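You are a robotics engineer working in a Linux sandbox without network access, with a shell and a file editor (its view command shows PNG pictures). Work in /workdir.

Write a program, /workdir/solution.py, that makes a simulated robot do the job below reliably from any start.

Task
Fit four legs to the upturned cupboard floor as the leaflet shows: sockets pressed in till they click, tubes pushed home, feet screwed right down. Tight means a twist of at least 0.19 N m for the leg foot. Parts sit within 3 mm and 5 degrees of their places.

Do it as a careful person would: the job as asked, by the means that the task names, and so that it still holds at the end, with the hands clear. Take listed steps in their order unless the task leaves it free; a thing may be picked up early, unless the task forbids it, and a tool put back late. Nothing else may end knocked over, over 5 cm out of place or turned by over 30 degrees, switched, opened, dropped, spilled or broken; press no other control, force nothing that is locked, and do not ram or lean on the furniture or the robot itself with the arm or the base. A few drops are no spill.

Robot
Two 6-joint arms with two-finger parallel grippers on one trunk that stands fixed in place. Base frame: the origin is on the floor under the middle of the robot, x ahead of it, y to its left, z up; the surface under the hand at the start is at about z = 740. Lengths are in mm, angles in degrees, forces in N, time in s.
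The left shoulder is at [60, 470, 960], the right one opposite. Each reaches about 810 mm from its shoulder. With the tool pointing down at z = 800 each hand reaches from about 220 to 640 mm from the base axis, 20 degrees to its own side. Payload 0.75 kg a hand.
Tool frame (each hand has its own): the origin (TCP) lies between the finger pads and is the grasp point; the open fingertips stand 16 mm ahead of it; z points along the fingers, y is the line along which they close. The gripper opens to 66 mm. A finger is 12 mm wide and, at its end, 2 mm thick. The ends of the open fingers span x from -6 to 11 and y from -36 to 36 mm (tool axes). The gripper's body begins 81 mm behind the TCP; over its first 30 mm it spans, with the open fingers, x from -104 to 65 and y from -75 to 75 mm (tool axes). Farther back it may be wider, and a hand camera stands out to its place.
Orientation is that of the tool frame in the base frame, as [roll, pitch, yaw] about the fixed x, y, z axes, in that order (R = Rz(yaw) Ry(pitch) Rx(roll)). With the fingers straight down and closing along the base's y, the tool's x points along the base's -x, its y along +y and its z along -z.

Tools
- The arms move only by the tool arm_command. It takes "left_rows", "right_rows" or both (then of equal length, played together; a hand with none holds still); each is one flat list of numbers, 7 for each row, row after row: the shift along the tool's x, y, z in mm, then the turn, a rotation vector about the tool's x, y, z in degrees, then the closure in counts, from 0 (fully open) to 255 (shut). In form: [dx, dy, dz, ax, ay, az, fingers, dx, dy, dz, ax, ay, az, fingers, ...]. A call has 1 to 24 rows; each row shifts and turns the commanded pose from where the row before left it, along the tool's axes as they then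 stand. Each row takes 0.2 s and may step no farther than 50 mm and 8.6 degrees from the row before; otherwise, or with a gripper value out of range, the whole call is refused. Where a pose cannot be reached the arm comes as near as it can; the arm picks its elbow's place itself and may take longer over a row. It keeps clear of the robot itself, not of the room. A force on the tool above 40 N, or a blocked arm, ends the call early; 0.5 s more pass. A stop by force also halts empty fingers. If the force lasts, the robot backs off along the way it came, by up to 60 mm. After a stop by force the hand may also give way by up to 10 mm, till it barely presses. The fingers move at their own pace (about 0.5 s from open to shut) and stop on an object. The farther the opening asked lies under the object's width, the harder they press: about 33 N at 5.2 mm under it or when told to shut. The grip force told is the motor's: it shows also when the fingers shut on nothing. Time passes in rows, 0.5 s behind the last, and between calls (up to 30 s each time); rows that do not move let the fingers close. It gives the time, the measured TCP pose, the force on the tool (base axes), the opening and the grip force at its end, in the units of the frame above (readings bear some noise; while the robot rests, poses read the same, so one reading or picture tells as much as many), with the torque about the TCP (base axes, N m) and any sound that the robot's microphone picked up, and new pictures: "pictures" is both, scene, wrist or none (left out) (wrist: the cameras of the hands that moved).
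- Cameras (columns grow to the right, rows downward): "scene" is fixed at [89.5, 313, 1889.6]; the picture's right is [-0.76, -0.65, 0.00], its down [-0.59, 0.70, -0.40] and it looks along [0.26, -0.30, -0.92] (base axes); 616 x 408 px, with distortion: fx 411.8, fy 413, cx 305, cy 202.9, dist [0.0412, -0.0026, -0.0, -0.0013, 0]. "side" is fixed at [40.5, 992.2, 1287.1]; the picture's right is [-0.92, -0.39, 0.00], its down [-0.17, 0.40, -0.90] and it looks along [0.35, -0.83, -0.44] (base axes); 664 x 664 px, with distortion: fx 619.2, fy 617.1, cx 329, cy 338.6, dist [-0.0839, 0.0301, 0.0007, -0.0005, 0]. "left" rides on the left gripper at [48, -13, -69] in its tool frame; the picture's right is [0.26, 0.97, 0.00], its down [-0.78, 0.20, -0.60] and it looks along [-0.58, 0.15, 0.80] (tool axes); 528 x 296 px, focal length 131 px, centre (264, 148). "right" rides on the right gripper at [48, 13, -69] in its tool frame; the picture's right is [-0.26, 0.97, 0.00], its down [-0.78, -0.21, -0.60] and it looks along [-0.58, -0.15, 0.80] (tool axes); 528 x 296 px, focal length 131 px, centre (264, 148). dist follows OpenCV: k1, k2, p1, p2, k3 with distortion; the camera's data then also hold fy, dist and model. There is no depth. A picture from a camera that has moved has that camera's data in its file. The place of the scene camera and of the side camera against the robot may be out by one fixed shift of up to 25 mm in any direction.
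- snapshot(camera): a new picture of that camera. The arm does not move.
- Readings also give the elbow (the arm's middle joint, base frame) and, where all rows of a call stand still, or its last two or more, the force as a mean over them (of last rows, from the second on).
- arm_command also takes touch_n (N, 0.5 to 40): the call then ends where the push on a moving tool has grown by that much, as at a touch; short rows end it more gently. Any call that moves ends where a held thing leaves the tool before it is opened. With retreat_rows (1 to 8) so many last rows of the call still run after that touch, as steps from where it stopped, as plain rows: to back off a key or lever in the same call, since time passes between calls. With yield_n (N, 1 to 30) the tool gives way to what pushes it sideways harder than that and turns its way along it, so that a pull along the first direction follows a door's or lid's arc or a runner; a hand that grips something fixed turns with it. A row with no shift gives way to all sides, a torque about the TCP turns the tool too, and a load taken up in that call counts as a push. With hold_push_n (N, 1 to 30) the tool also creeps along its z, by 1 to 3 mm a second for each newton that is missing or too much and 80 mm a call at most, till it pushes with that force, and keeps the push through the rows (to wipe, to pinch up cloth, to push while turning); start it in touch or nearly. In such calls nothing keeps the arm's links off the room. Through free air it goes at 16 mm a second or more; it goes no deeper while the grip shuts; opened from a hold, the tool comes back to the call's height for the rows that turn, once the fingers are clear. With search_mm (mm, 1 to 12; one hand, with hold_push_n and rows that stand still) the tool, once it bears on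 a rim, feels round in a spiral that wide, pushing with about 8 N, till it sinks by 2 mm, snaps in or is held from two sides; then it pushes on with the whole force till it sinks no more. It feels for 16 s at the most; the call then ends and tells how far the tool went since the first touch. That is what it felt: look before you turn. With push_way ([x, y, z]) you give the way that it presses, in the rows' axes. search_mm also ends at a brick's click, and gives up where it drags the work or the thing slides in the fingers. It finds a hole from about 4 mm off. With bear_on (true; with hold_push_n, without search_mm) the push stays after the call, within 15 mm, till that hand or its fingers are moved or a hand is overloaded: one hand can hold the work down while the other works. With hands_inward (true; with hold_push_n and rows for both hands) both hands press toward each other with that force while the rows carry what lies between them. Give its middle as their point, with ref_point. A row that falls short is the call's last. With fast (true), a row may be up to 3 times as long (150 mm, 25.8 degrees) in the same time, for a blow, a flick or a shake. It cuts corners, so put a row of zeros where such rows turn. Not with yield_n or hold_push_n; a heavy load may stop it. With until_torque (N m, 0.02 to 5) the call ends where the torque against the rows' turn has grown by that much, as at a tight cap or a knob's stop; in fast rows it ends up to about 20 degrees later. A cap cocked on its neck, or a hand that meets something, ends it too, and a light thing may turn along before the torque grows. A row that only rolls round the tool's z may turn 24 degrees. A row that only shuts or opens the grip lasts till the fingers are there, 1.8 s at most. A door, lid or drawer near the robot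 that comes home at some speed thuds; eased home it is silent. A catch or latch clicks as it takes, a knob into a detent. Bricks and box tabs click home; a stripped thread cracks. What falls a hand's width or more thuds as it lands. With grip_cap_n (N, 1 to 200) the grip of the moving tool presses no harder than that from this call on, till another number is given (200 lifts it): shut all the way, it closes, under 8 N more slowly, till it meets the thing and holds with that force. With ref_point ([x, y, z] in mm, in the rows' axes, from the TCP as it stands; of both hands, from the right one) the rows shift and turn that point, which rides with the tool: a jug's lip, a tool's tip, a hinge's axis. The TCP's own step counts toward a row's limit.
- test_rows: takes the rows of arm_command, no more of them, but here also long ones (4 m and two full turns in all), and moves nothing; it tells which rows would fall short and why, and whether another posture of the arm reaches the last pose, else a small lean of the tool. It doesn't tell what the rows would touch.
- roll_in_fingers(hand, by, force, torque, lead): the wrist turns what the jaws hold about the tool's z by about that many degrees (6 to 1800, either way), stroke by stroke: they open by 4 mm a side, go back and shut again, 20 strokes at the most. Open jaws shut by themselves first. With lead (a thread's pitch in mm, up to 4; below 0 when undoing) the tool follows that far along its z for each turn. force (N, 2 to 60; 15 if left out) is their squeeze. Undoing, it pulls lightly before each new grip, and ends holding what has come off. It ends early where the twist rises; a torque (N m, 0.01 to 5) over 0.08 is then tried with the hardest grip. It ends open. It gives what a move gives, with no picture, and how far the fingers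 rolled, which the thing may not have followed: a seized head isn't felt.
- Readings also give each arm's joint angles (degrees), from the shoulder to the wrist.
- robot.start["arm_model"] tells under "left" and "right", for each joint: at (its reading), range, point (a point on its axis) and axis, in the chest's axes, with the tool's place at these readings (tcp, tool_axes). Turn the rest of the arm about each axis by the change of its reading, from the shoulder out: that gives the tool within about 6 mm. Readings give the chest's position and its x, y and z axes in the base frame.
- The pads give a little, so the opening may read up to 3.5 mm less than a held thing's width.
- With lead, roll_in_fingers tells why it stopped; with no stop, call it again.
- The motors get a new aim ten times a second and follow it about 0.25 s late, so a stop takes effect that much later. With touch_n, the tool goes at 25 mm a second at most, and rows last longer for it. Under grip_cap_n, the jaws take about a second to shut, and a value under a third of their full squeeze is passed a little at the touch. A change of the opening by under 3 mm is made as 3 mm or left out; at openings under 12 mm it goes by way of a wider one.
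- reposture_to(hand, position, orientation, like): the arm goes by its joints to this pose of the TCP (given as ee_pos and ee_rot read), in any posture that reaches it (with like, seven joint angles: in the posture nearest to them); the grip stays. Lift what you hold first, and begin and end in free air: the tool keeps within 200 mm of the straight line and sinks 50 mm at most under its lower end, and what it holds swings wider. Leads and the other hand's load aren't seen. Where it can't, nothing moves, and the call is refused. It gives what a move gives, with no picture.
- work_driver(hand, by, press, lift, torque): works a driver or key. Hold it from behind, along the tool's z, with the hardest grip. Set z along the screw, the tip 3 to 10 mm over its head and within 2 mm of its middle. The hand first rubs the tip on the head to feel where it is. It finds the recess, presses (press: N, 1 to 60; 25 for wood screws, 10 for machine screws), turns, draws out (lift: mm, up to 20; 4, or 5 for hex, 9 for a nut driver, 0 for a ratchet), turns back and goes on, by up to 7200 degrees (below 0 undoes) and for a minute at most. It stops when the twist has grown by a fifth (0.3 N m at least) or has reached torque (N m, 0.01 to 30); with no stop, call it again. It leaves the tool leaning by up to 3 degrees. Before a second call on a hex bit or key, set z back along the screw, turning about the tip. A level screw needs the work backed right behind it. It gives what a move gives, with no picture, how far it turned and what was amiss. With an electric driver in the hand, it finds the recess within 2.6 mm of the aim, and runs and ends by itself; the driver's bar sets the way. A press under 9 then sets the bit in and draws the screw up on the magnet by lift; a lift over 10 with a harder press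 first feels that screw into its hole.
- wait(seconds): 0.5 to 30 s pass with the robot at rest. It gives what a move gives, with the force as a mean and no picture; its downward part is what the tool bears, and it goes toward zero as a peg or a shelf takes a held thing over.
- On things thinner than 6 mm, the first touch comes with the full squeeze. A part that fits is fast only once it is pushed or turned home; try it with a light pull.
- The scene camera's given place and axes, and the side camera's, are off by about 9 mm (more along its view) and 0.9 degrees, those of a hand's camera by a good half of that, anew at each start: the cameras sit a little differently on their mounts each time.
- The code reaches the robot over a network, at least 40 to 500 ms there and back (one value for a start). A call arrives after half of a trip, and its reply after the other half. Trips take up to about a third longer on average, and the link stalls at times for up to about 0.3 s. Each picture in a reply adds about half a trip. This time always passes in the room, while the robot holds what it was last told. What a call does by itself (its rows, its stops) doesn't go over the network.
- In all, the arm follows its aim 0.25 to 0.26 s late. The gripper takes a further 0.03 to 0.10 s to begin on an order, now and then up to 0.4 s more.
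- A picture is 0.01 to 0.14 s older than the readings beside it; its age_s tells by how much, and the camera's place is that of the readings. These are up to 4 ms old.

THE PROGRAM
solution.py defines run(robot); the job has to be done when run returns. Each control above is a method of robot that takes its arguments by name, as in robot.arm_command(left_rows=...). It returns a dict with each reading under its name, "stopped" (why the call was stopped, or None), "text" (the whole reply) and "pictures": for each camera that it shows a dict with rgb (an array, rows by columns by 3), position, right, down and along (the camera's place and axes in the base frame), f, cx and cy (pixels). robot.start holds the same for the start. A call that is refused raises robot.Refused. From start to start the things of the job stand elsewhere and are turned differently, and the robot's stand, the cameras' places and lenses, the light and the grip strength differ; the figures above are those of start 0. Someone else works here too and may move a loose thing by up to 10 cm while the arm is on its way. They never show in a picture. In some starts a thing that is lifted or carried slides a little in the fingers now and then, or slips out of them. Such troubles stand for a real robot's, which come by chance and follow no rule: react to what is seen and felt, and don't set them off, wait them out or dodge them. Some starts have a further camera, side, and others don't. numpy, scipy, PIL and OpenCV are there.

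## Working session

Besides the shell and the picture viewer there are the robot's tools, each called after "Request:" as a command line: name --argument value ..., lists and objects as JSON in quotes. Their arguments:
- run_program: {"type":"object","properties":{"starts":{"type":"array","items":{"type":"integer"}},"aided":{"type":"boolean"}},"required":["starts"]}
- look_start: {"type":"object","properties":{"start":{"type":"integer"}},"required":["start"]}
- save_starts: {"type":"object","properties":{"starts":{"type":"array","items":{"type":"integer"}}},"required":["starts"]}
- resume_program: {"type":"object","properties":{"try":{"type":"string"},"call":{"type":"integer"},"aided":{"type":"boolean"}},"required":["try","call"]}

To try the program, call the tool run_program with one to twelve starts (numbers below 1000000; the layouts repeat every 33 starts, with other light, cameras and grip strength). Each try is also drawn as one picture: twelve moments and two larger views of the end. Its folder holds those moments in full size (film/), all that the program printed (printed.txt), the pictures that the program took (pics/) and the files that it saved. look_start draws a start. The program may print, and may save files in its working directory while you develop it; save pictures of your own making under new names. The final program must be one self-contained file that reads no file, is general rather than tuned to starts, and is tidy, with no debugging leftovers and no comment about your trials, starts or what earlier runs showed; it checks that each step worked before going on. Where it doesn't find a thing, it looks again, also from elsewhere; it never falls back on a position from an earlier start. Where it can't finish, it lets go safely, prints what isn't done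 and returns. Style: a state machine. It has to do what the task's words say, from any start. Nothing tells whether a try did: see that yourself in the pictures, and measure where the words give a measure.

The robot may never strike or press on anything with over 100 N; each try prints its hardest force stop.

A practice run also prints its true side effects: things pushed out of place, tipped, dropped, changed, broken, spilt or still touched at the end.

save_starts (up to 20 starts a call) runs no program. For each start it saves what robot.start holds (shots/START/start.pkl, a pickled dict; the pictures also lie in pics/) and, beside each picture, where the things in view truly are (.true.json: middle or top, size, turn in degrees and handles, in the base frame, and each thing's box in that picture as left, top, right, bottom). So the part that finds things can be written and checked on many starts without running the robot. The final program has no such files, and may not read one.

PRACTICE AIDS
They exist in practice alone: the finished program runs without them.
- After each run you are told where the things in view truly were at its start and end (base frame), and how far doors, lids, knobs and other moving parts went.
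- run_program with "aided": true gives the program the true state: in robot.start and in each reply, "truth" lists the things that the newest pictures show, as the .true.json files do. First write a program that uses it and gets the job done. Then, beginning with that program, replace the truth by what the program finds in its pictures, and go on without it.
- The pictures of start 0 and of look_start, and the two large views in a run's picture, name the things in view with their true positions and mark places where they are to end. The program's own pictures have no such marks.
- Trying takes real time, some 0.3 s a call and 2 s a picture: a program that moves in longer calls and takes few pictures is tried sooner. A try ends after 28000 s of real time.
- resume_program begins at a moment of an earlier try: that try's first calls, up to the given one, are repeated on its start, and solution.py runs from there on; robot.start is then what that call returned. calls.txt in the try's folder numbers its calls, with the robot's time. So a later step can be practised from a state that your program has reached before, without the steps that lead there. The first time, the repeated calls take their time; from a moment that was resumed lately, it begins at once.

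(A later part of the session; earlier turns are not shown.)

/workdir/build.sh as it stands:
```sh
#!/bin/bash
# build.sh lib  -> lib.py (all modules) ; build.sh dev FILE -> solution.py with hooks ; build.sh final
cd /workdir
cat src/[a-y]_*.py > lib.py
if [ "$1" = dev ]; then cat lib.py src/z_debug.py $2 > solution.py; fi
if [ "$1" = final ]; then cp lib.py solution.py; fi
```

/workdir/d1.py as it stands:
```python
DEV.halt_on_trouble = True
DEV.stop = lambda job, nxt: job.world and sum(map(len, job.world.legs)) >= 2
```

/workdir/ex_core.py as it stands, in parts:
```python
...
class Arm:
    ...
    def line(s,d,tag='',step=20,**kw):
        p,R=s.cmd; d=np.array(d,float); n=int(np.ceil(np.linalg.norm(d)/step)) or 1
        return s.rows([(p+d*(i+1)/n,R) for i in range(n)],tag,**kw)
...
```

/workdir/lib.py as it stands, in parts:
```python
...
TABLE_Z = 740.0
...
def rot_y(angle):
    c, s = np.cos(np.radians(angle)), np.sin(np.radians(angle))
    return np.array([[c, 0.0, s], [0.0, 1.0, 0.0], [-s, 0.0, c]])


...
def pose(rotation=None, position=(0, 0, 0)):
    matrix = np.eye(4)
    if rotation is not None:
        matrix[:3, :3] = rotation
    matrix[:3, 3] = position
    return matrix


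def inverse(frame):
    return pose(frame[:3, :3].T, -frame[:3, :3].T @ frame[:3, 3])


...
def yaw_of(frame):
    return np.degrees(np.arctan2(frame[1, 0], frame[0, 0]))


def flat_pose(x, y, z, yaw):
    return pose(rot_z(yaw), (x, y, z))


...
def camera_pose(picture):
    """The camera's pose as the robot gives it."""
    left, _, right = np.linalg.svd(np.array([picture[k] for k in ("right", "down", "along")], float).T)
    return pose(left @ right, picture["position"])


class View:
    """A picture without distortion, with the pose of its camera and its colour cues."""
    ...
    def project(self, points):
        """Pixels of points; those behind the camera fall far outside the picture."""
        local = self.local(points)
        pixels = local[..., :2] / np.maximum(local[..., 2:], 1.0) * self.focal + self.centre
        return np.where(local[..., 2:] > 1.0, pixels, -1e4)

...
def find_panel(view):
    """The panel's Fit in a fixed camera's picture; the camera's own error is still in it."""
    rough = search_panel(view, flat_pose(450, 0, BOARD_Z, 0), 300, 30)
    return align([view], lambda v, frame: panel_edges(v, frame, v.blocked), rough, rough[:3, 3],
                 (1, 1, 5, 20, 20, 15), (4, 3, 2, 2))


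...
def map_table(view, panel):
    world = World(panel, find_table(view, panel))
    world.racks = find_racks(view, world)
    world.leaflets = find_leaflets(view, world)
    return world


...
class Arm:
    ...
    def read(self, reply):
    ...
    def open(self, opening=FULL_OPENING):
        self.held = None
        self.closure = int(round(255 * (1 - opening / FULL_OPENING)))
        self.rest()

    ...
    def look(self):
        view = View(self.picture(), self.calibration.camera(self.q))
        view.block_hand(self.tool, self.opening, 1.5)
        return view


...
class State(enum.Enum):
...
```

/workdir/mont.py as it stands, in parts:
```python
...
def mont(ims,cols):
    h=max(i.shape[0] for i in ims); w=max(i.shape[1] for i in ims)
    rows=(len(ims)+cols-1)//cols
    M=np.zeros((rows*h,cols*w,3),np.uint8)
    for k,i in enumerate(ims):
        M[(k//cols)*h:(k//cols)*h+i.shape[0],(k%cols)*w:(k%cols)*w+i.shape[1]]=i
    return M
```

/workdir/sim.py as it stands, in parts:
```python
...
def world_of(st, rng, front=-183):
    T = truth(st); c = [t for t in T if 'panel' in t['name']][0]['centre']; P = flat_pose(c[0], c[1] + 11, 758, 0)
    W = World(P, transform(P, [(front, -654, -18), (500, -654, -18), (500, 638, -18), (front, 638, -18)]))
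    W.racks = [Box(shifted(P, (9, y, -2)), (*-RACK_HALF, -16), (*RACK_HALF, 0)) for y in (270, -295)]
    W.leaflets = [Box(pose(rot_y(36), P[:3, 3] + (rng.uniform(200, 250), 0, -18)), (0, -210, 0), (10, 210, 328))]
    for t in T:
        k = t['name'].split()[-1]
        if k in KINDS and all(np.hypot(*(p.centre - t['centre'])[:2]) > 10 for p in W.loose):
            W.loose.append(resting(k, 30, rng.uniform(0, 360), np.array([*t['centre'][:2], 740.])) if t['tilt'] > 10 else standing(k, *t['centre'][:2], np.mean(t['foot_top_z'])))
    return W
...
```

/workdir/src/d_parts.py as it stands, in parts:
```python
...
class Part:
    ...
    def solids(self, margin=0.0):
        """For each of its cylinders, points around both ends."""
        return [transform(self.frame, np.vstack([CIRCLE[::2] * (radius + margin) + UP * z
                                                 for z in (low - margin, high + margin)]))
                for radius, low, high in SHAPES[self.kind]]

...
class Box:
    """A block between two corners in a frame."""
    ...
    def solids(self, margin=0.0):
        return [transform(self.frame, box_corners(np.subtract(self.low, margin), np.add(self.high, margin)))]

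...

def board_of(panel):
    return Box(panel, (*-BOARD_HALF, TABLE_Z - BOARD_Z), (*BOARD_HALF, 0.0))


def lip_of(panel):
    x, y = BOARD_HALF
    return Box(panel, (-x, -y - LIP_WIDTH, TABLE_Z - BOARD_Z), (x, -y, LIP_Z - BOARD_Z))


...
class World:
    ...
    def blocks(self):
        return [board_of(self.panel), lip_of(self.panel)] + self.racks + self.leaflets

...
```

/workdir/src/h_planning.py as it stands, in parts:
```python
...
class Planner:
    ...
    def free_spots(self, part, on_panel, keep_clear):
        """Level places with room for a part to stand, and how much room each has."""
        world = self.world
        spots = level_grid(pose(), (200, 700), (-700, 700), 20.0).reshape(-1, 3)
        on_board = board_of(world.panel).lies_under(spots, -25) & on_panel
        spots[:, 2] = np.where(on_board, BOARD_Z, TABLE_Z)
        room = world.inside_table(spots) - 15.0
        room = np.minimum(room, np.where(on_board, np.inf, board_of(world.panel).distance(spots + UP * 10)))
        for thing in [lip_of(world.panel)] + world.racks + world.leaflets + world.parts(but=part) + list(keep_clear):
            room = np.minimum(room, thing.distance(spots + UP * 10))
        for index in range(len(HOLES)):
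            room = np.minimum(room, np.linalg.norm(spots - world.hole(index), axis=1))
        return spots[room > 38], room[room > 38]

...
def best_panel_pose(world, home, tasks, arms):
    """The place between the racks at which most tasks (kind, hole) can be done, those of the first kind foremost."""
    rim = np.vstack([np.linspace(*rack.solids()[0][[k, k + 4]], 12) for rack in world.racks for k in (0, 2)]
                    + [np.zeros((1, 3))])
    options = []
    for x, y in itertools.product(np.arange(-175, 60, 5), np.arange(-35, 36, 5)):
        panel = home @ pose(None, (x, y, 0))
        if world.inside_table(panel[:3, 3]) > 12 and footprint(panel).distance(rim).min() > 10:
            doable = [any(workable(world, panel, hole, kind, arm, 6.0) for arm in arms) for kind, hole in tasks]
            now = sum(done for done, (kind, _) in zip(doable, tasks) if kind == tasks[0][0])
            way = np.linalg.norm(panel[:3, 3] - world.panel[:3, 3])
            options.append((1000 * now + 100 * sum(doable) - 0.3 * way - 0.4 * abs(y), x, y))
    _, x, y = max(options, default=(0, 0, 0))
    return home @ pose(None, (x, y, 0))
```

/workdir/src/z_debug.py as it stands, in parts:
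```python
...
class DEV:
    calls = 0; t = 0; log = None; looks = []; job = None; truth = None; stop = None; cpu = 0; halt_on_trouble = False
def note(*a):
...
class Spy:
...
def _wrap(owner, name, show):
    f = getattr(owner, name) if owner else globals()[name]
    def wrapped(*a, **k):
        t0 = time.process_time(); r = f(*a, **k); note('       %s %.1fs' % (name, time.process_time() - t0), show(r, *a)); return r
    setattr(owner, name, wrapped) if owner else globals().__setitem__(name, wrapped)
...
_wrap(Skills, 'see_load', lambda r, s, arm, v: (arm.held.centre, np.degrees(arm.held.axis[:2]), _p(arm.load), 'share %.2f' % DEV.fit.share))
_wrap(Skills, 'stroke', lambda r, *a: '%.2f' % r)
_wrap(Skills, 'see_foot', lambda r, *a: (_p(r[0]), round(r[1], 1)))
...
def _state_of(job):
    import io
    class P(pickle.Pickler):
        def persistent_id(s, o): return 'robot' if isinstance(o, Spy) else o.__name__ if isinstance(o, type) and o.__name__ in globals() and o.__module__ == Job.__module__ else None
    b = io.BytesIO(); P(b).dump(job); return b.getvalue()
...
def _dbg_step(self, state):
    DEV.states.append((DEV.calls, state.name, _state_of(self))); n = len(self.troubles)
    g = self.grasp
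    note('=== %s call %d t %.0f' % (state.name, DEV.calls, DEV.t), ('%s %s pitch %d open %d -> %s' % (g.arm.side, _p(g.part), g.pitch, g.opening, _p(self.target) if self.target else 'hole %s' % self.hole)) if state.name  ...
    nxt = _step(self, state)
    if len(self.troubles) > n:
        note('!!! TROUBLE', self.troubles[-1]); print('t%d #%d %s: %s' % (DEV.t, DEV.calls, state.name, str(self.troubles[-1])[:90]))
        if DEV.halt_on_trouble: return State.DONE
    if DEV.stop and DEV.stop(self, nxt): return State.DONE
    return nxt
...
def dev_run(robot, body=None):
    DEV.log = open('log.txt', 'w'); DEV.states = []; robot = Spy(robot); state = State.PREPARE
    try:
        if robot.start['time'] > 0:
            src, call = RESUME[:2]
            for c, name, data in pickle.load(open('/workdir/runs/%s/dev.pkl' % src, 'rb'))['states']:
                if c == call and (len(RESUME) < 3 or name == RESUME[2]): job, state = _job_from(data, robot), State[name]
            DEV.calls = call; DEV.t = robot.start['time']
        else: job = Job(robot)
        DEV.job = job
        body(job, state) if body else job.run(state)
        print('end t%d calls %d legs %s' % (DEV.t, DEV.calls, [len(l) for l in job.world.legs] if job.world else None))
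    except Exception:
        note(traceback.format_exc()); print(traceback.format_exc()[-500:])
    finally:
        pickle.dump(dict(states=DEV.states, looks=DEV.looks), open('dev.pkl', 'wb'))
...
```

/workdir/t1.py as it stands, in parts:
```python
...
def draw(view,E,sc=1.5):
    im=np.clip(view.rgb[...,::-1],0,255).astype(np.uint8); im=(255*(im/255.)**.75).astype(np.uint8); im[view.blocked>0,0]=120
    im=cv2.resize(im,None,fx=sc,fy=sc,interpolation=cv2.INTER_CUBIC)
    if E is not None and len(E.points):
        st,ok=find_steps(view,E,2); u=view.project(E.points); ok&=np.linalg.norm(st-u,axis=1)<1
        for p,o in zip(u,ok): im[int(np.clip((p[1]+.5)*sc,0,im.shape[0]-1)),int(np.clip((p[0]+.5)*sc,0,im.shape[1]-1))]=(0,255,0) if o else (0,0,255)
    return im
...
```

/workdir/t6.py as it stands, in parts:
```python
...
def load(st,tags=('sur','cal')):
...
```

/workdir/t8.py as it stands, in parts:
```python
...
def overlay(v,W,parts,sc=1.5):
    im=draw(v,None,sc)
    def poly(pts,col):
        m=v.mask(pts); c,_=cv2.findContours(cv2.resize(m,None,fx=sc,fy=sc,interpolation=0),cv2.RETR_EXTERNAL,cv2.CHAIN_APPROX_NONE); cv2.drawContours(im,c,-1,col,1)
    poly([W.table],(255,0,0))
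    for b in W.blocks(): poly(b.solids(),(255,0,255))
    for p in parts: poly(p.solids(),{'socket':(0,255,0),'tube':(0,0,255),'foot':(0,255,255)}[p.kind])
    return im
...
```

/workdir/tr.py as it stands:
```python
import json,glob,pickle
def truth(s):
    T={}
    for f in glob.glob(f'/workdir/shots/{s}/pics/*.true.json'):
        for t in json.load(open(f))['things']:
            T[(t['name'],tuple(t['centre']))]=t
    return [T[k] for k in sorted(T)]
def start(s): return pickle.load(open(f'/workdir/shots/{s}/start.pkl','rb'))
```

```bash
cd /workdir && cat > s4.py <<'EOF'
from sim import *
from t8 import overlay
out={}; ims=[]
for st in range(33):
    s=start(st); T=truth(st); c=[t for t in T if 'panel' in t['name']][0]['centre']; P=flat_pose(c[0],c[1]+11,758,0)
    p=s['pictures']['scene']; v=View(p,camera_pose(p)); f=find_panel(v)
    if f.share>.4 and np.linalg.norm((f.frame-P)[:2,3])<40: v.camera=P@inverse(f.frame)@v.camera
    W=map_table(v,P); out[st]=W
    L=[t for t in T if 'leaf' in t['name']]
    print(st,'%.2f'%f.share,(W.table[[0,2],:2]-P[:2,3]).ravel().round(),[(r.frame[:2,3]-P[:2,3]).round().tolist() for r in W.racks+W.leaflets],[round(yaw_of(r.frame)) for r in W.leaflets],[((np.array(t['centre'][:2])-P[:2,3]).tolist(),t['yaw'],t['size']) for t in L])
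    if st in (13,24,27,0): ims.append(overlay(v,W,[],1.3))
pickle.dump(out,open('maps.pkl','wb')); cv2.imwrite('v/a.png',mont(ims,2))
EOF
python3 s4.py | cut -c1-200
```

```text
0 0.62 [-180. -482.  504.  638.] [[9.0, 273.0], [9.0, -303.0], [240.0, -10.0]] [9] []
1 0.62 [-180. -662.  508.  634.] [[9.0, 273.0], [12.0, -288.0], [200.0, -40.0]] [-9] [([290.0, -51.0], -100.0, [420.0, 193.0, 265.0])]
2 0.88 [-184. -654.  504.  650.] [[9.0, -294.0], [6.0, 273.0], [260.0, -10.0]] [12] []
3 0.81 [-180. -526.  500.  642.] [[6.0, 270.0], [9.0, -303.0], [230.0, 40.0]] [-3] []
4 0.82 [-184. -658.  500.  634.] [[9.0, 270.0], [9.0, -291.0], [200.0, 80.0]] [-3] []
5 0.85 [-184. -658.  504.  630.] [[9.0, -294.0], [9.0, 270.0], [240.0, -10.0]] [6] []
6 0.74 [-180. -662.  508.  630.] [[18.0, 270.0], [21.0, -297.0], [250.0, 0.0]] [-12] []
7 0.70 [-184. -654.  500.  638.] [[9.0, -294.0], [9.0, 270.0], [200.0, -80.0]] [-3] [([297.0, -82.0], -91.0, [420.0, 193.0, 265.0])]
8 0.83 [-184. -650.  508.  606.] [[6.0, 270.0], [12.0, -297.0], [250.0, 10.0]] [-6] []
9 0.84 [-184. -502.  508.  646.] [[9.0, 270.0], [12.0, -294.0], [220.0, 0.0]] [0] []
10 0.96 [-184. -646.  500.  650.] [[12.0, 273.0], [39.0, -297.0], [230.0, -10.0]] [-6] []
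11 0.86 [-184. -582.  500.  646.] [[63.0, 270.0], [9.0, -300.0], [250.0, 0.0]] [-12] []
12 0.85 [-184. -546.  504.  642.] [[9.0, -294.0], [78.0, 270.0], [260.0, -50.0]] [-3] []
13 0.82 [-184. -662.  504.  634.] [[6.0, 270.0], [9.0, -291.0], [250.0, -60.0]] [9] []
14 0.87 [-180. -658.  508.  638.] [[9.0, -294.0], [9.0, 273.0], [260.0, 60.0]] [-12] []
15 0.73 [-192. -642.  504.  642.] [[6.0, 270.0], [12.0, -294.0], [250.0, 60.0]] [3] []
16 0.85 [-180. -658.  504.  634.] [[12.0, 270.0], [9.0, -294.0], [250.0, -10.0]] [-3] []
17 0.84 [-184. -574.  508.  638.] [[12.0, 270.0], [9.0, -294.0], [220.0, -10.0]] [3] []
18 0.90 [-136. -386.  460.  418.] [[9.0, -297.0], [220.0, 30.0]] [-9] [([319.0, 19.0], -99.0, [420.0, 193.0, 265.0])]
19 0.61 [-180. -646.  500.  642.] [[9.0, 270.0], [9.0, -306.0], [260.0, 20.0]] [-3] []
20 0.81 [-192. -598.  492.  698.] [[3.0, 312.0], [24.0, -258.0], [240.0, -70.0]] [12] [([338.0, -100.0], -78.0, [420.0, 193.0, 265.0])]
21 0.66 [-184. -658.  504.  638.] [[6.0, 273.0], [12.0, -303.0], [230.0, 20.0]] [-15] []
22 0.75 [-184. -650.  496.  646.] [[12.0, 273.0], [9.0, -306.0], [250.0, -60.0]] [-6] []
23 0.88 [-184. -634.  508.  658.] [[12.0, -297.0], [12.0, 270.0], [190.0, 20.0]] [-9] []
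24 0.85 [-188. -638.  424.  658.] [[9.0, 270.0], [9.0, -297.0], [210.0, -110.0]] [9] [([309.0, -93.0], -80.0, [420.0, 193.0, 265.0])]
25 0.87 [-180. -646.  500.  642.] [[9.0, -294.0], [12.0, 270.0], [260.0, -80.0]] [6] []
26 0.86 [-180. -650.  500.  642.] [[9.0, 270.0], [9.0, -297.0], [170.0, -10.0]] [-6] []
27 0.81 [-180. -410.  492.  634.] [[12.0, 270.0], [12.0, -291.0], [270.0, -100.0]] [3] []
28 0.78 [-184. -654.  504.  642.] [[9.0, -294.0], [12.0, 270.0], [240.0, -60.0]] [9] []
29 0.84 [-184. -490.  496.  642.] [[9.0, 270.0], [9.0, -294.0], [260.0, 70.0]] [-12] []
30 0.78 [-140. -646.  492.  650.] [[9.0, 273.0], [6.0, -294.0], [230.0, -80.0]] [0] []
31 0.79 [-184. -562.  504.  638.] [[9.0, -294.0], [6.0, 270.0], [190.0, -70.0]] [9] []
32 0.88 [-184. -486.  496.  638.] [[9.0, 273.0], [9.0, -294.0], [260.0, -120.0]] [0] []
```

View /workdir/v/a.png

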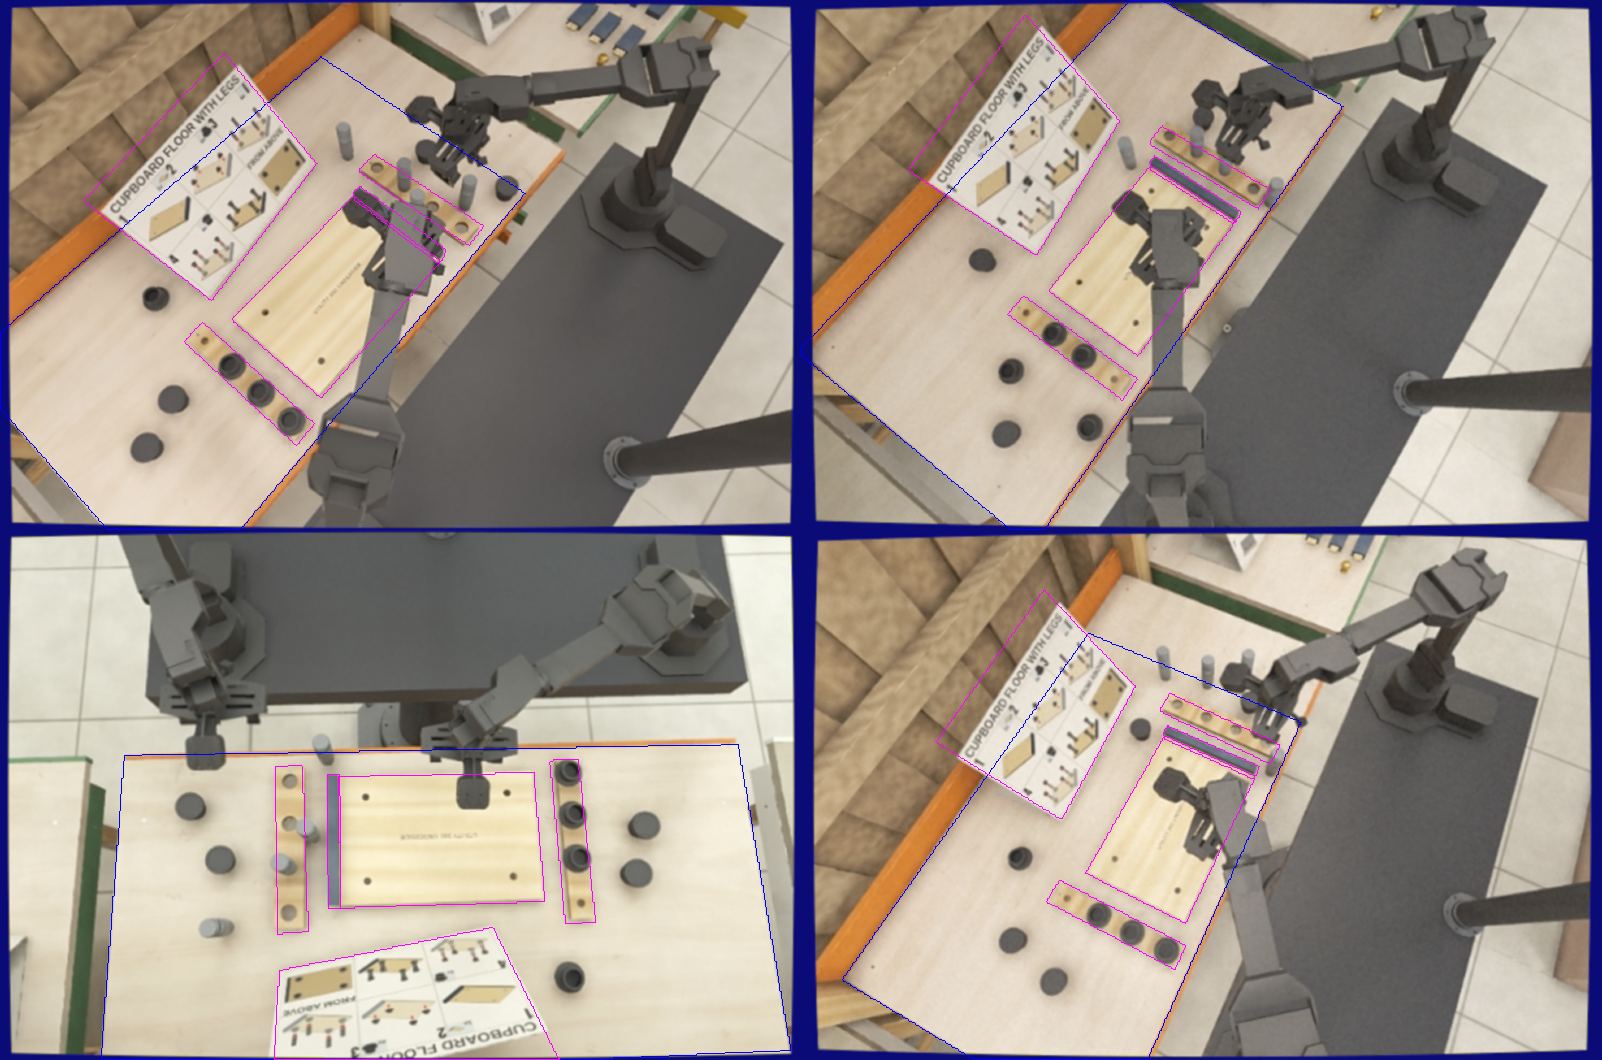

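```bash
cd /workdir && cat > s5.py <<'EOF'
from sim import *
from t8 import overlay
from t6 import load
ims=[]
for st in (18,30,3,20):
    s=start(st); T=truth(st); c=[t for t in T if 'panel' in t['name']][0]['centre']; P=flat_pose(c[0],c[1]+11,758,0)
    p=s['pictures']['scene']
    if st==3: p=[l for l in load(st,())[1] if l and l[1]=='scene'][0][4]['pictures']['scene']
    v=View(p,camera_pose(p)); f=find_panel(v); print((f.frame-P)[:3,3])
    v.camera=P@inverse(f.frame)@v.camera
    W=map_table(v,P); ims.append(overlay(v,W,[],1.3))
cv2.imwrite('v/a.png',mont(ims,2))
EOF
python3 s5.py
```

```text
[-1.03 17.14 22.  ]
[-13.21  -6.52  17.35]
[-6.43  5.02  6.47]
[-3.03 42.29 -0.5 ]
```

View /workdir/v/a.png

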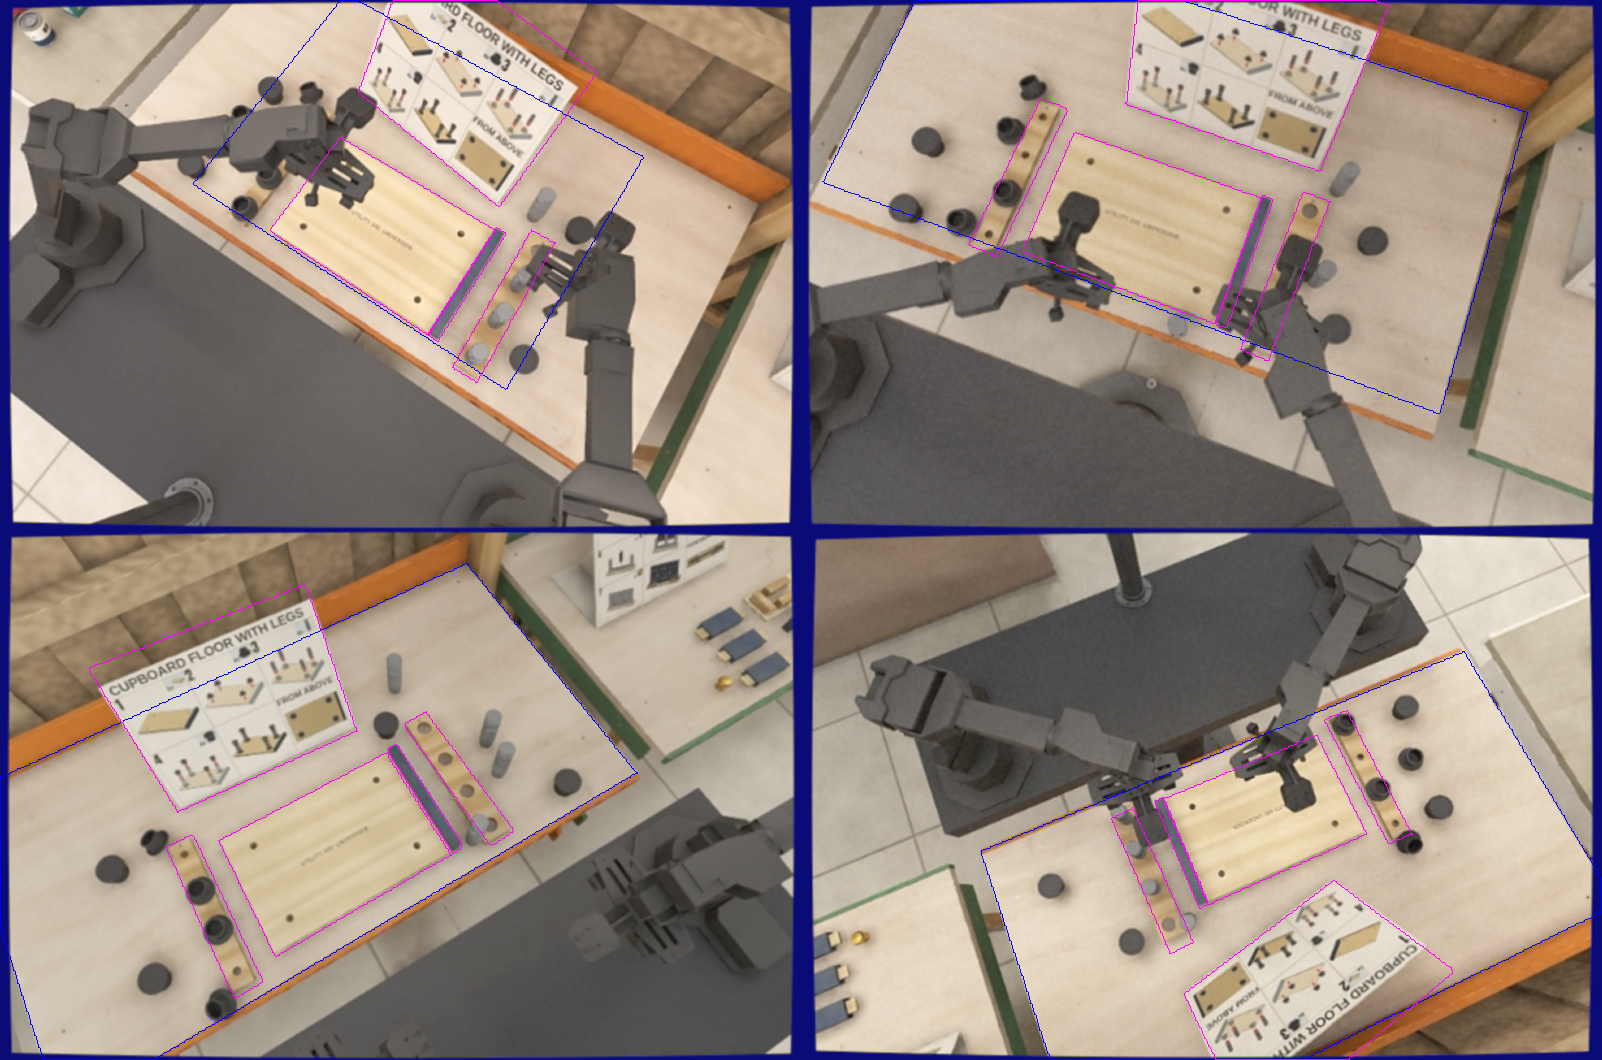

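```bash
cd /workdir && cat > s5.py <<'EOF'
from sim import *
from t8 import overlay
ims=[]
for st in (18,24,20,13):
    s=start(st); T=truth(st); c=[t for t in T if 'panel' in t['name']][0]['centre']; P=flat_pose(c[0],c[1]+11,758,0)
    p=s['pictures']['scene']; v=View(p,camera_pose(p)); f=find_panel(v); v.camera=P@inverse(f.frame)@v.camera; print(v.eye)
    im=draw(v,None,1.3)
    for x,z,col in ((150,760,(0,0,255)),(150,660,(0,255,0)),(190,760,(255,0,0))):
        u=((v.project([(x,-560,z),(x,560,z)])+.5)*1.3).astype(int); cv2.line(im,tuple(u[0]),tuple(u[1]),col,1)
    ims.append(im)
cv2.imwrite('v/a.png',mont(ims,2))
EOF
python3 s5.py
```

```text
[ 155.2  -217.36 1797.1 ]
[ 615.86 -170.44 1863.11]
[ 518.86 -165.18 1846.15]
[ 176.81  302.6  1848.83]
```

View /workdir/v/a.png

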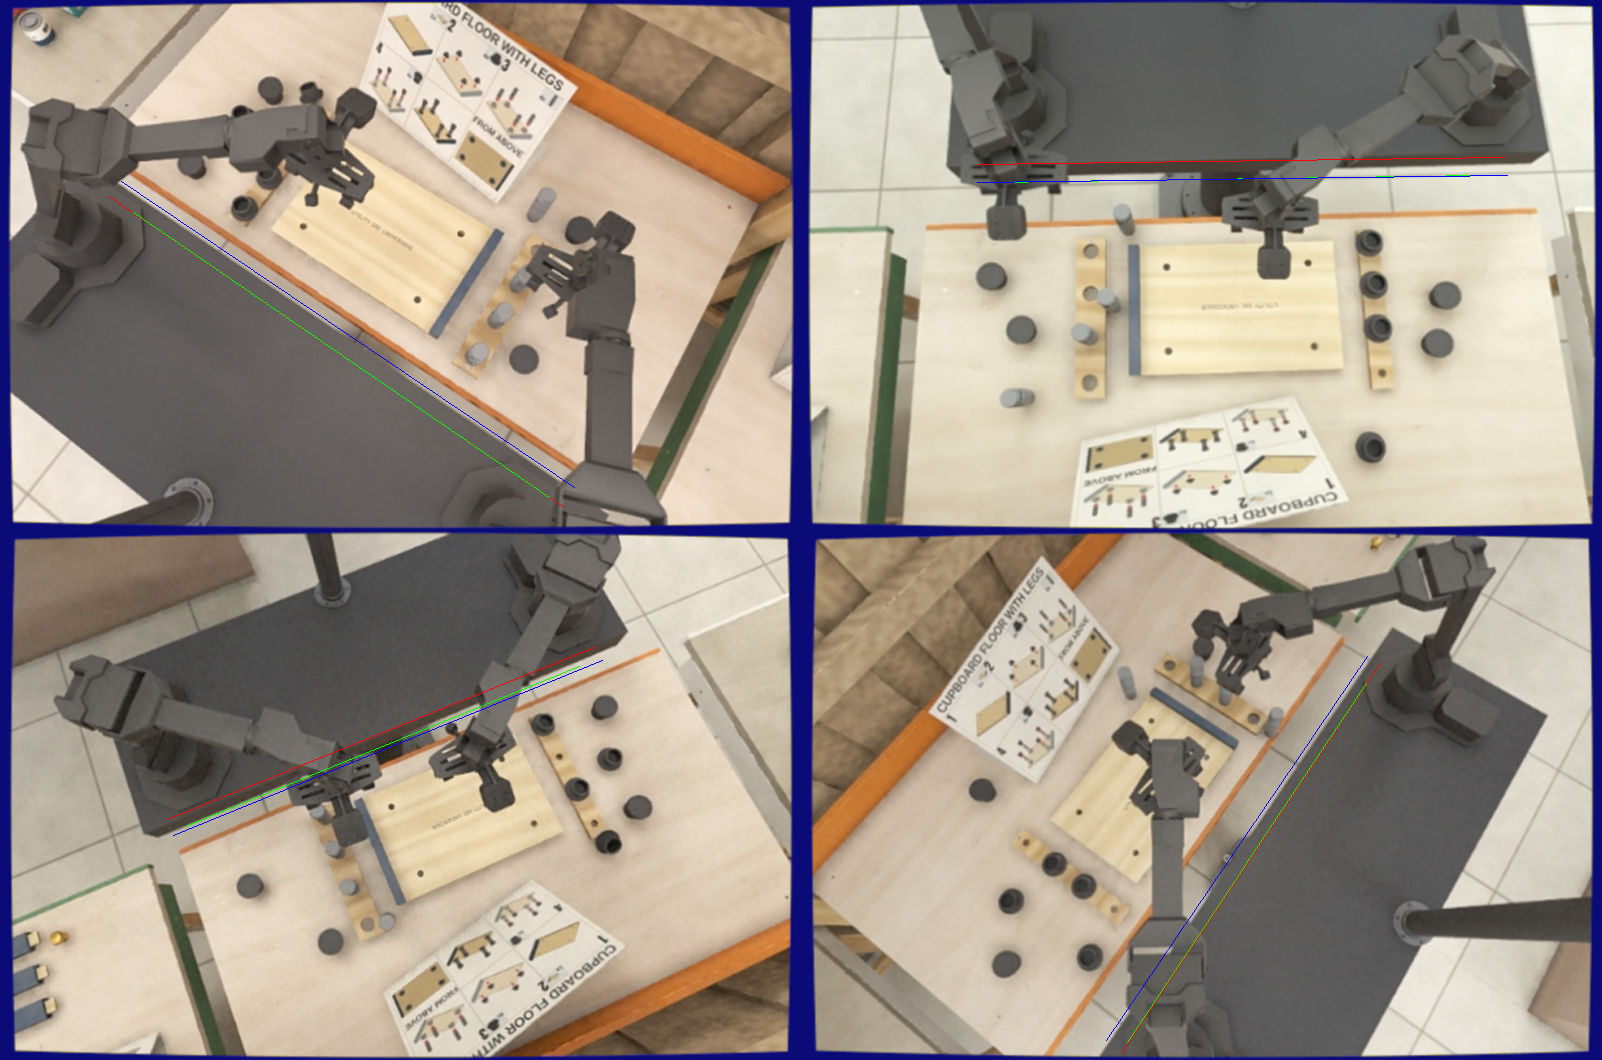

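```bash
cd /workdir && python3 - <<'EOF'
p='src/d_parts.py'; s=open(p).read()
s=s.replace('''def board_of(panel):''','''ROBOT_DECK = Box(pose(), (-250, -650, 700), (174, 650, 835))


def board_of(panel):''')
s=s.replace("return [board_of(self.panel), lip_of(self.panel)] + self.racks","return [board_of(self.panel), lip_of(self.panel), ROBOT_DECK] + self.racks")
open(p,'w').write(s)
p='src/h_planning.py'; s=open(p).read()
s=s.replace('''    rim = np.vstack([np.linspace(*rack.solids()[0][[k, k + 4]], 12) for rack in world.racks for k in (0, 2)]
                    + [np.zeros((1, 3))])''','''    deck = [(ROBOT_DECK.high[0], y, TABLE_Z) for y in range(-300, 301, 50)]
    rim = np.vstack([deck] + [np.linspace(*rack.solids()[0][[k, k + 4]], 12) for rack in world.racks for k in (0, 2)])''')
s=s.replace("for thing in [lip_of(world.panel)] + world.racks","for thing in [lip_of(world.panel), ROBOT_DECK] + world.racks")
open(p,'w').write(s)
p='sim.py'; s=open(p).read()
s=s.replace("    W.leaflets = [Box(pose(rot_y(36), P[:3, 3] + (rng.uniform(200, 250), 0, -18)), (0, -210, 0), (10, 210, 328))]","    W.leaflets = pickle.load(open('maps.pkl', 'rb'))[st].leaflets")
open(p,'w').write(s)
EOF
./build.sh lib; export OMP_NUM_THREADS=1; time python3 sim.py | awk '{ if ($NF=="OK") { n=0; for(i=1;i<=NF;i++) if ($i ~ /slide/) n++; printf "%s:%d/%d%s ", $1, NF-6, n, ($0 ~ /!|NOREACH/ ? "!" : "") } else print "\n" $0 }'
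```

```text
0:20/2 1:21/2 2:21/2 3:21/2 4:21/2 5:20/2 6:20/2 7:20/2 8:24/2 9:20/2 10:25/4 11:20/2 12:20/2 13:21/2 14:20/2 15:25/4 16:21/2 17:20/2 18:16/0 19:19/2 20:20/2 21:21/2 22:21/2 23:22/2 24:21/2 25:16/0! 26:28/4 27:23/2 28:16/0! 29:22/2 30:21/2 31:21/2 32:21/2 
real	1m45.051s
user	3m24.487s
sys	0m0.966s
```

```bash
cd /workdir && python3 - <<'EOF'
p='src/z_debug.py'; s=open(p).read()
s=s.replace("_wrap(Skills, 'stroke', lambda r, *a: '%.2f' % r)","_wrap(Skills, 'stroke', lambda r, s, arm, *a: ('%.2f' % r, DEV.truth and arm.look() and ''))")
s=s.replace("    DEV.states.append((DEV.calls","    if state.name == 'RECOVER' and len(self.troubles) > DEV.most: return State.DONE\n    DEV.states.append((DEV.calls")
s=s.replace("halt_on_trouble = False","halt_on_trouble = False; most = 99")
s=s.replace("DEV.job = job\n","DEV.job = job; DEV.states.append((DEV.calls, 'START', _state_of(job)))\n")
s=s.replace("if c == call and (len","if c == call and name != 'START' and (len")
open(p,'w').write(s)
EOF
echo "DEV.most = 5" > d1.py; ./build.sh dev d1.py
```

```text
(no output)
```

Request:
run_program --starts '[0,9,13,26]' --aided true

```text
start 0: the program ran to its end; ended at 804 s after 419 calls; force stops 0; side effects: none; picture: runs/028_start0/film.png
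truly, at the start (base frame, mm): leg tube middle [370.0, -288.0, 800.0], turned -32.0 degrees; leg tube middle [438.0, -185.0, 800.0], turned 93.0 degrees; leg tube middle [513.0, -230.0, 800.0], turned -90.0 degrees; leg tube middle [687.0, -216.0, 800.0], turned 116.0 degrees; leg socket middle [337.0, 345.0, 763.0], turned -90.0 degrees; leg foot middle [551.0, 469.0, 760.0], turned -7.0 degrees; leg socket middle [425.0, 345.0, 763.0], turned -90.0 degrees; leg foot middle [520.0, 565.0, 760.0], turned -49.0 degrees; leg socket middle [513.0, 345.0, 763.0], turned -90.0 degrees; leg foot middle [315.0, -378.0, 760.0], turned 99.0 degrees; leg socket middle [758.0, 349.0, 760.0], turned 98.0 degrees; leg foot middle [531.0, -339.0, 760.0], turned -80.0 degrees; cupboard floor panel middle [460.0, 59.0, 758.0], turned -90.0 degrees
truly, at the end (base frame, mm): leg tube middle [370.0, -288.0, 800.0], turned -32.0 degrees; leg tube middle [438.0, -185.0, 800.0], turned 93.0 degrees; leg tube middle [513.0, -230.0, 800.0], turned -90.0 degrees; leg tube middle [687.0, -216.0, 800.0], turned 116.0 degrees; leg socket middle [337.0, 345.0, 763.0], turned -90.0 degrees; leg foot middle [551.0, 469.0, 760.0], turned -7.0 degrees; leg socket middle [425.0, 345.0, 763.0], turned -90.0 degrees; leg foot middle [520.0, 565.0, 760.0], turned -49.0 degrees; leg socket middle [513.0, 345.0, 763.0], turned -90.0 degrees; leg foot middle [315.0, -378.0, 760.0], turned 99.0 degrees; leg socket middle [758.0, 349.0, 760.0], turned 98.0 degrees; leg foot middle [531.0, -339.0, 760.0], turned -80.0 degrees; cupboard floor panel middle [408.0, 69.0, 758.0], turned -90.0 degrees
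t506 #249 SLIDE: the panel does not slide
t620 #309 SLIDE: the panel does not slide
t665 #336 SLIDE: the panel does not slide
t710 #363 SLIDE: the panel does not slide
t757 #391 SLIDE: the panel does not slide
t803 #419 SLIDE: the panel does not slide
end t803 calls 419 legs [0, 0, 0, 0]

start 9: the program ran to its end; ended at 800 s after 394 calls; force stops 6, the hardest at 49 N; side effects: none; picture: runs/028_start9/film.png
truly, at the start (base frame, mm): leg tube middle [343.0, -243.0, 800.0], turned 2.0 degrees; leg tube middle [475.0, -280.0, 800.0], turned -90.0 degrees; leg tube middle [574.0, -326.0, 800.0], turned 120.0 degrees; leg tube middle [758.0, -352.0, 800.0], turned 82.0 degrees; leg socket middle [388.0, 356.0, 760.0], turned -126.0 degrees; leg foot middle [391.0, 468.0, 760.0], turned -100.0 degrees; leg socket middle [511.0, 345.0, 761.0], turned -99.0 degrees; leg foot middle [549.0, 479.0, 760.0], turned 153.0 degrees; leg socket middle [607.0, 349.0, 760.0], turned 132.0 degrees; leg foot middle [398.0, -454.0, 760.0], turned 80.0 degrees; leg socket middle [721.0, 309.0, 760.0], turned 45.0 degrees; leg foot middle [618.0, -427.0, 760.0], turned 31.0 degrees; cupboard floor panel middle [510.0, 9.0, 758.0], turned -90.0 degrees
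truly, at the end (base frame, mm): leg tube middle [343.0, -243.0, 800.0], turned 2.0 degrees; leg tube middle [475.0, -280.0, 800.0], turned -90.0 degrees; leg tube middle [574.0, -326.0, 800.0], turned 120.0 degrees; leg tube middle [758.0, -352.0, 800.0], turned 82.0 degrees; leg socket middle [428.0, 87.0, 778.0], turned -141.0 degrees; leg foot middle [391.0, 468.0, 760.0], turned -100.0 degrees; leg socket middle [511.0, 345.0, 761.0], turned -99.0 degrees; leg foot middle [549.0, 479.0, 760.0], turned 153.0 degrees; leg socket middle [607.0, 349.0, 760.0], turned 132.0 degrees; leg foot middle [398.0, -454.0, 760.0], turned 80.0 degrees; leg socket middle [721.0, 309.0, 760.0], turned 45.0 degrees; leg foot middle [618.0, -427.0, 760.0], turned 31.0 degrees; cupboard floor panel middle [503.0, 11.0, 758.0], turned -90.0 degrees; leaflet middle [822.0, 18.0, 873.0], turned -90.0 degrees
t281 #130 FIT: the socket did not click
t360 #174 FIT: the socket did not click
t409 #202 FIT: the panel is not where it was
t555 #277 FIT: the socket does not find its seat
t749 #367 FIT: the socket did not click
t799 #394 PICK: the fingers did not get down around the socket
end t799 calls 394 legs [0, 0, 0, 0]

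start 13: the program ran to its end; ended at 534 s after 256 calls; force stops 0; side effects: leg socket4 is still touched; picture: runs/028_start13/film.png
truly, at the start (base frame, mm): leg tube middle [283.0, -228.0, 800.0], turned 2.0 degrees; leg tube middle [425.0, -230.0, 800.0], turned -90.0 degrees; leg tube middle [513.0, -230.0, 800.0], turned -90.0 degrees; leg tube middle [638.0, -108.0, 800.0], turned -168.0 degrees; leg socket middle [317.0, 458.0, 760.0], turned 92.0 degrees; leg foot middle [455.0, 571.0, 760.0], turned 130.0 degrees; leg socket middle [425.0, 345.0, 763.0], turned -90.0 degrees; leg foot middle [765.0, 308.0, 760.0], turned 155.0 degrees; leg socket middle [513.0, 345.0, 763.0], turned -90.0 degrees; leg foot middle [443.0, -405.0, 760.0], turned 106.0 degrees; leg socket middle [540.0, 467.0, 760.0], turned -135.0 degrees; leg foot middle [553.0, -317.0, 760.0], turned 66.0 degrees; cupboard floor panel middle [460.0, 59.0, 758.0], turned -90.0 degrees
truly, at the end (base frame, mm): leg tube middle [283.0, -228.0, 800.0], turned 2.0 degrees; leg tube middle [425.0, -230.0, 800.0], turned -90.0 degrees; leg tube middle [513.0, -230.0, 800.0], turned -90.0 degrees; leg tube middle [638.0, -108.0, 800.0], turned -168.0 degrees; leg socket middle [317.0, 458.0, 760.0], turned 92.0 degrees; leg foot middle [455.0, 571.0, 760.0], turned 130.0 degrees; leg socket middle [425.0, 345.0, 763.0], turned -90.0 degrees; leg foot middle [765.0, 308.0, 760.0], turned 155.0 degrees; leg socket middle [513.0, 345.0, 763.0], turned -90.0 degrees; leg foot middle [443.0, -405.0, 760.0], turned 106.0 degrees; leg socket middle [439.0, 215.0, 799.0], turned 172.0 degrees; leg foot middle [553.0, -317.0, 760.0], turned 66.0 degrees; cupboard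 floor panel middle [456.0, 60.0, 758.0], turned -90.0 degrees; leaflet middle [807.0, 25.0, 873.0], turned -82.0 degrees
t273 #121 FIT: the panel is not where it was
t331 #150 FIT: the panel is not where it was
t377 #175 FIT: the panel is not where it was
t432 #203 FIT: the panel is not where it was
t483 #230 FIT: the panel is not where it was
t533 #256 FIT: the panel is not where it was
end t533 calls 256 legs [0, 0, 0, 0]

start 26: the program ran to its end; ended at 609 s after 319 calls; force stops 5, the hardest at 43 N; side effects: leg socket4 is still touched; picture: runs/028_start26/film.png
truly, at the start (base frame, mm): leg tube middle [346.0, -27.0, 800.0], turned -168.0 degrees; leg tube middle [475.0, -130.0, 800.0], turned -90.0 degrees; leg tube middle [518.0, -179.0, 800.0], turned 172.0 degrees; leg tube middle [659.0, -284.0, 800.0], turned -52.0 degrees; leg socket middle [359.0, 489.0, 761.0], turned 49.0 degrees; leg foot middle [634.0, 545.0, 760.0], turned 170.0 degrees; leg socket middle [471.0, 492.0, 761.0], turned -66.0 degrees; leg foot middle [446.0, 610.0, 760.0], turned 169.0 degrees; leg socket middle [563.0, 445.0, 763.0], turned -90.0 degrees; leg foot middle [408.0, -215.0, 760.0], turned -167.0 degrees; leg socket middle [721.0, 438.0, 760.0], turned 129.0 degrees; leg foot middle [497.0, -312.0, 760.0], turned -44.0 degrees; cupboard floor panel middle [510.0, 159.0, 758.0], turned -90.0 degrees
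truly, at the end (base frame, mm): leg tube middle [420.0, -381.0, 800.0], turned 145.0 degrees; leg tube middle [475.0, -130.0, 800.0], turned -90.0 degrees; leg tube middle [518.0, -179.0, 800.0], turned 172.0 degrees; leg tube middle [659.0, -284.0, 800.0], turned -52.0 degrees; leg socket middle [419.0, 27.0, 766.0], turned -31.0 degrees; leg foot middle [634.0, 545.0, 760.0], turned 170.0 degrees; leg socket middle [418.0, 317.0, 766.0], turned -153.0 degrees; leg foot middle [446.0, 610.0, 760.0], turned 169.0 degrees; leg socket middle [588.0, 317.0, 766.0], turned 172.0 degrees; leg foot middle [408.0, -215.0, 760.0], turned -167.0 degrees; leg socket middle [518.0, 241.0, 779.0], turned 107.0 degrees; leg foot middle [497.0, -312.0, 760.0], turned -44.0 degrees; cupboard floor panel middle [503.0, 161.0, 758.0], turned -90.0 degrees; leaflet middle [778.0, 152.0, 873.0], turned -95.0 degrees
t381 #200 PICK: the fingers did not get down around the tube
t501 #263 SET_DOWN: stopped in row 4 (left hand): the force on the tool passed its limit at 43 N (the readings
t529 #277 SET_DOWN: stopped in row 7 (left hand): the force on the tool passed its limit at 40 N (the readings
t556 #291 SET_DOWN: stopped in row 7 (left hand): the force on the tool passed its limit at 41 N (the readings
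t582 #305 SET_DOWN: stopped in row 7 (left hand): the force on the tool passed its limit at 43 N (the readings
t608 #319 SET_DOWN: stopped in row 6 (left hand): the force on the tool passed its limit at 40 N (the readings
end t608 calls 319 legs [1, 1, 1, 0]
```

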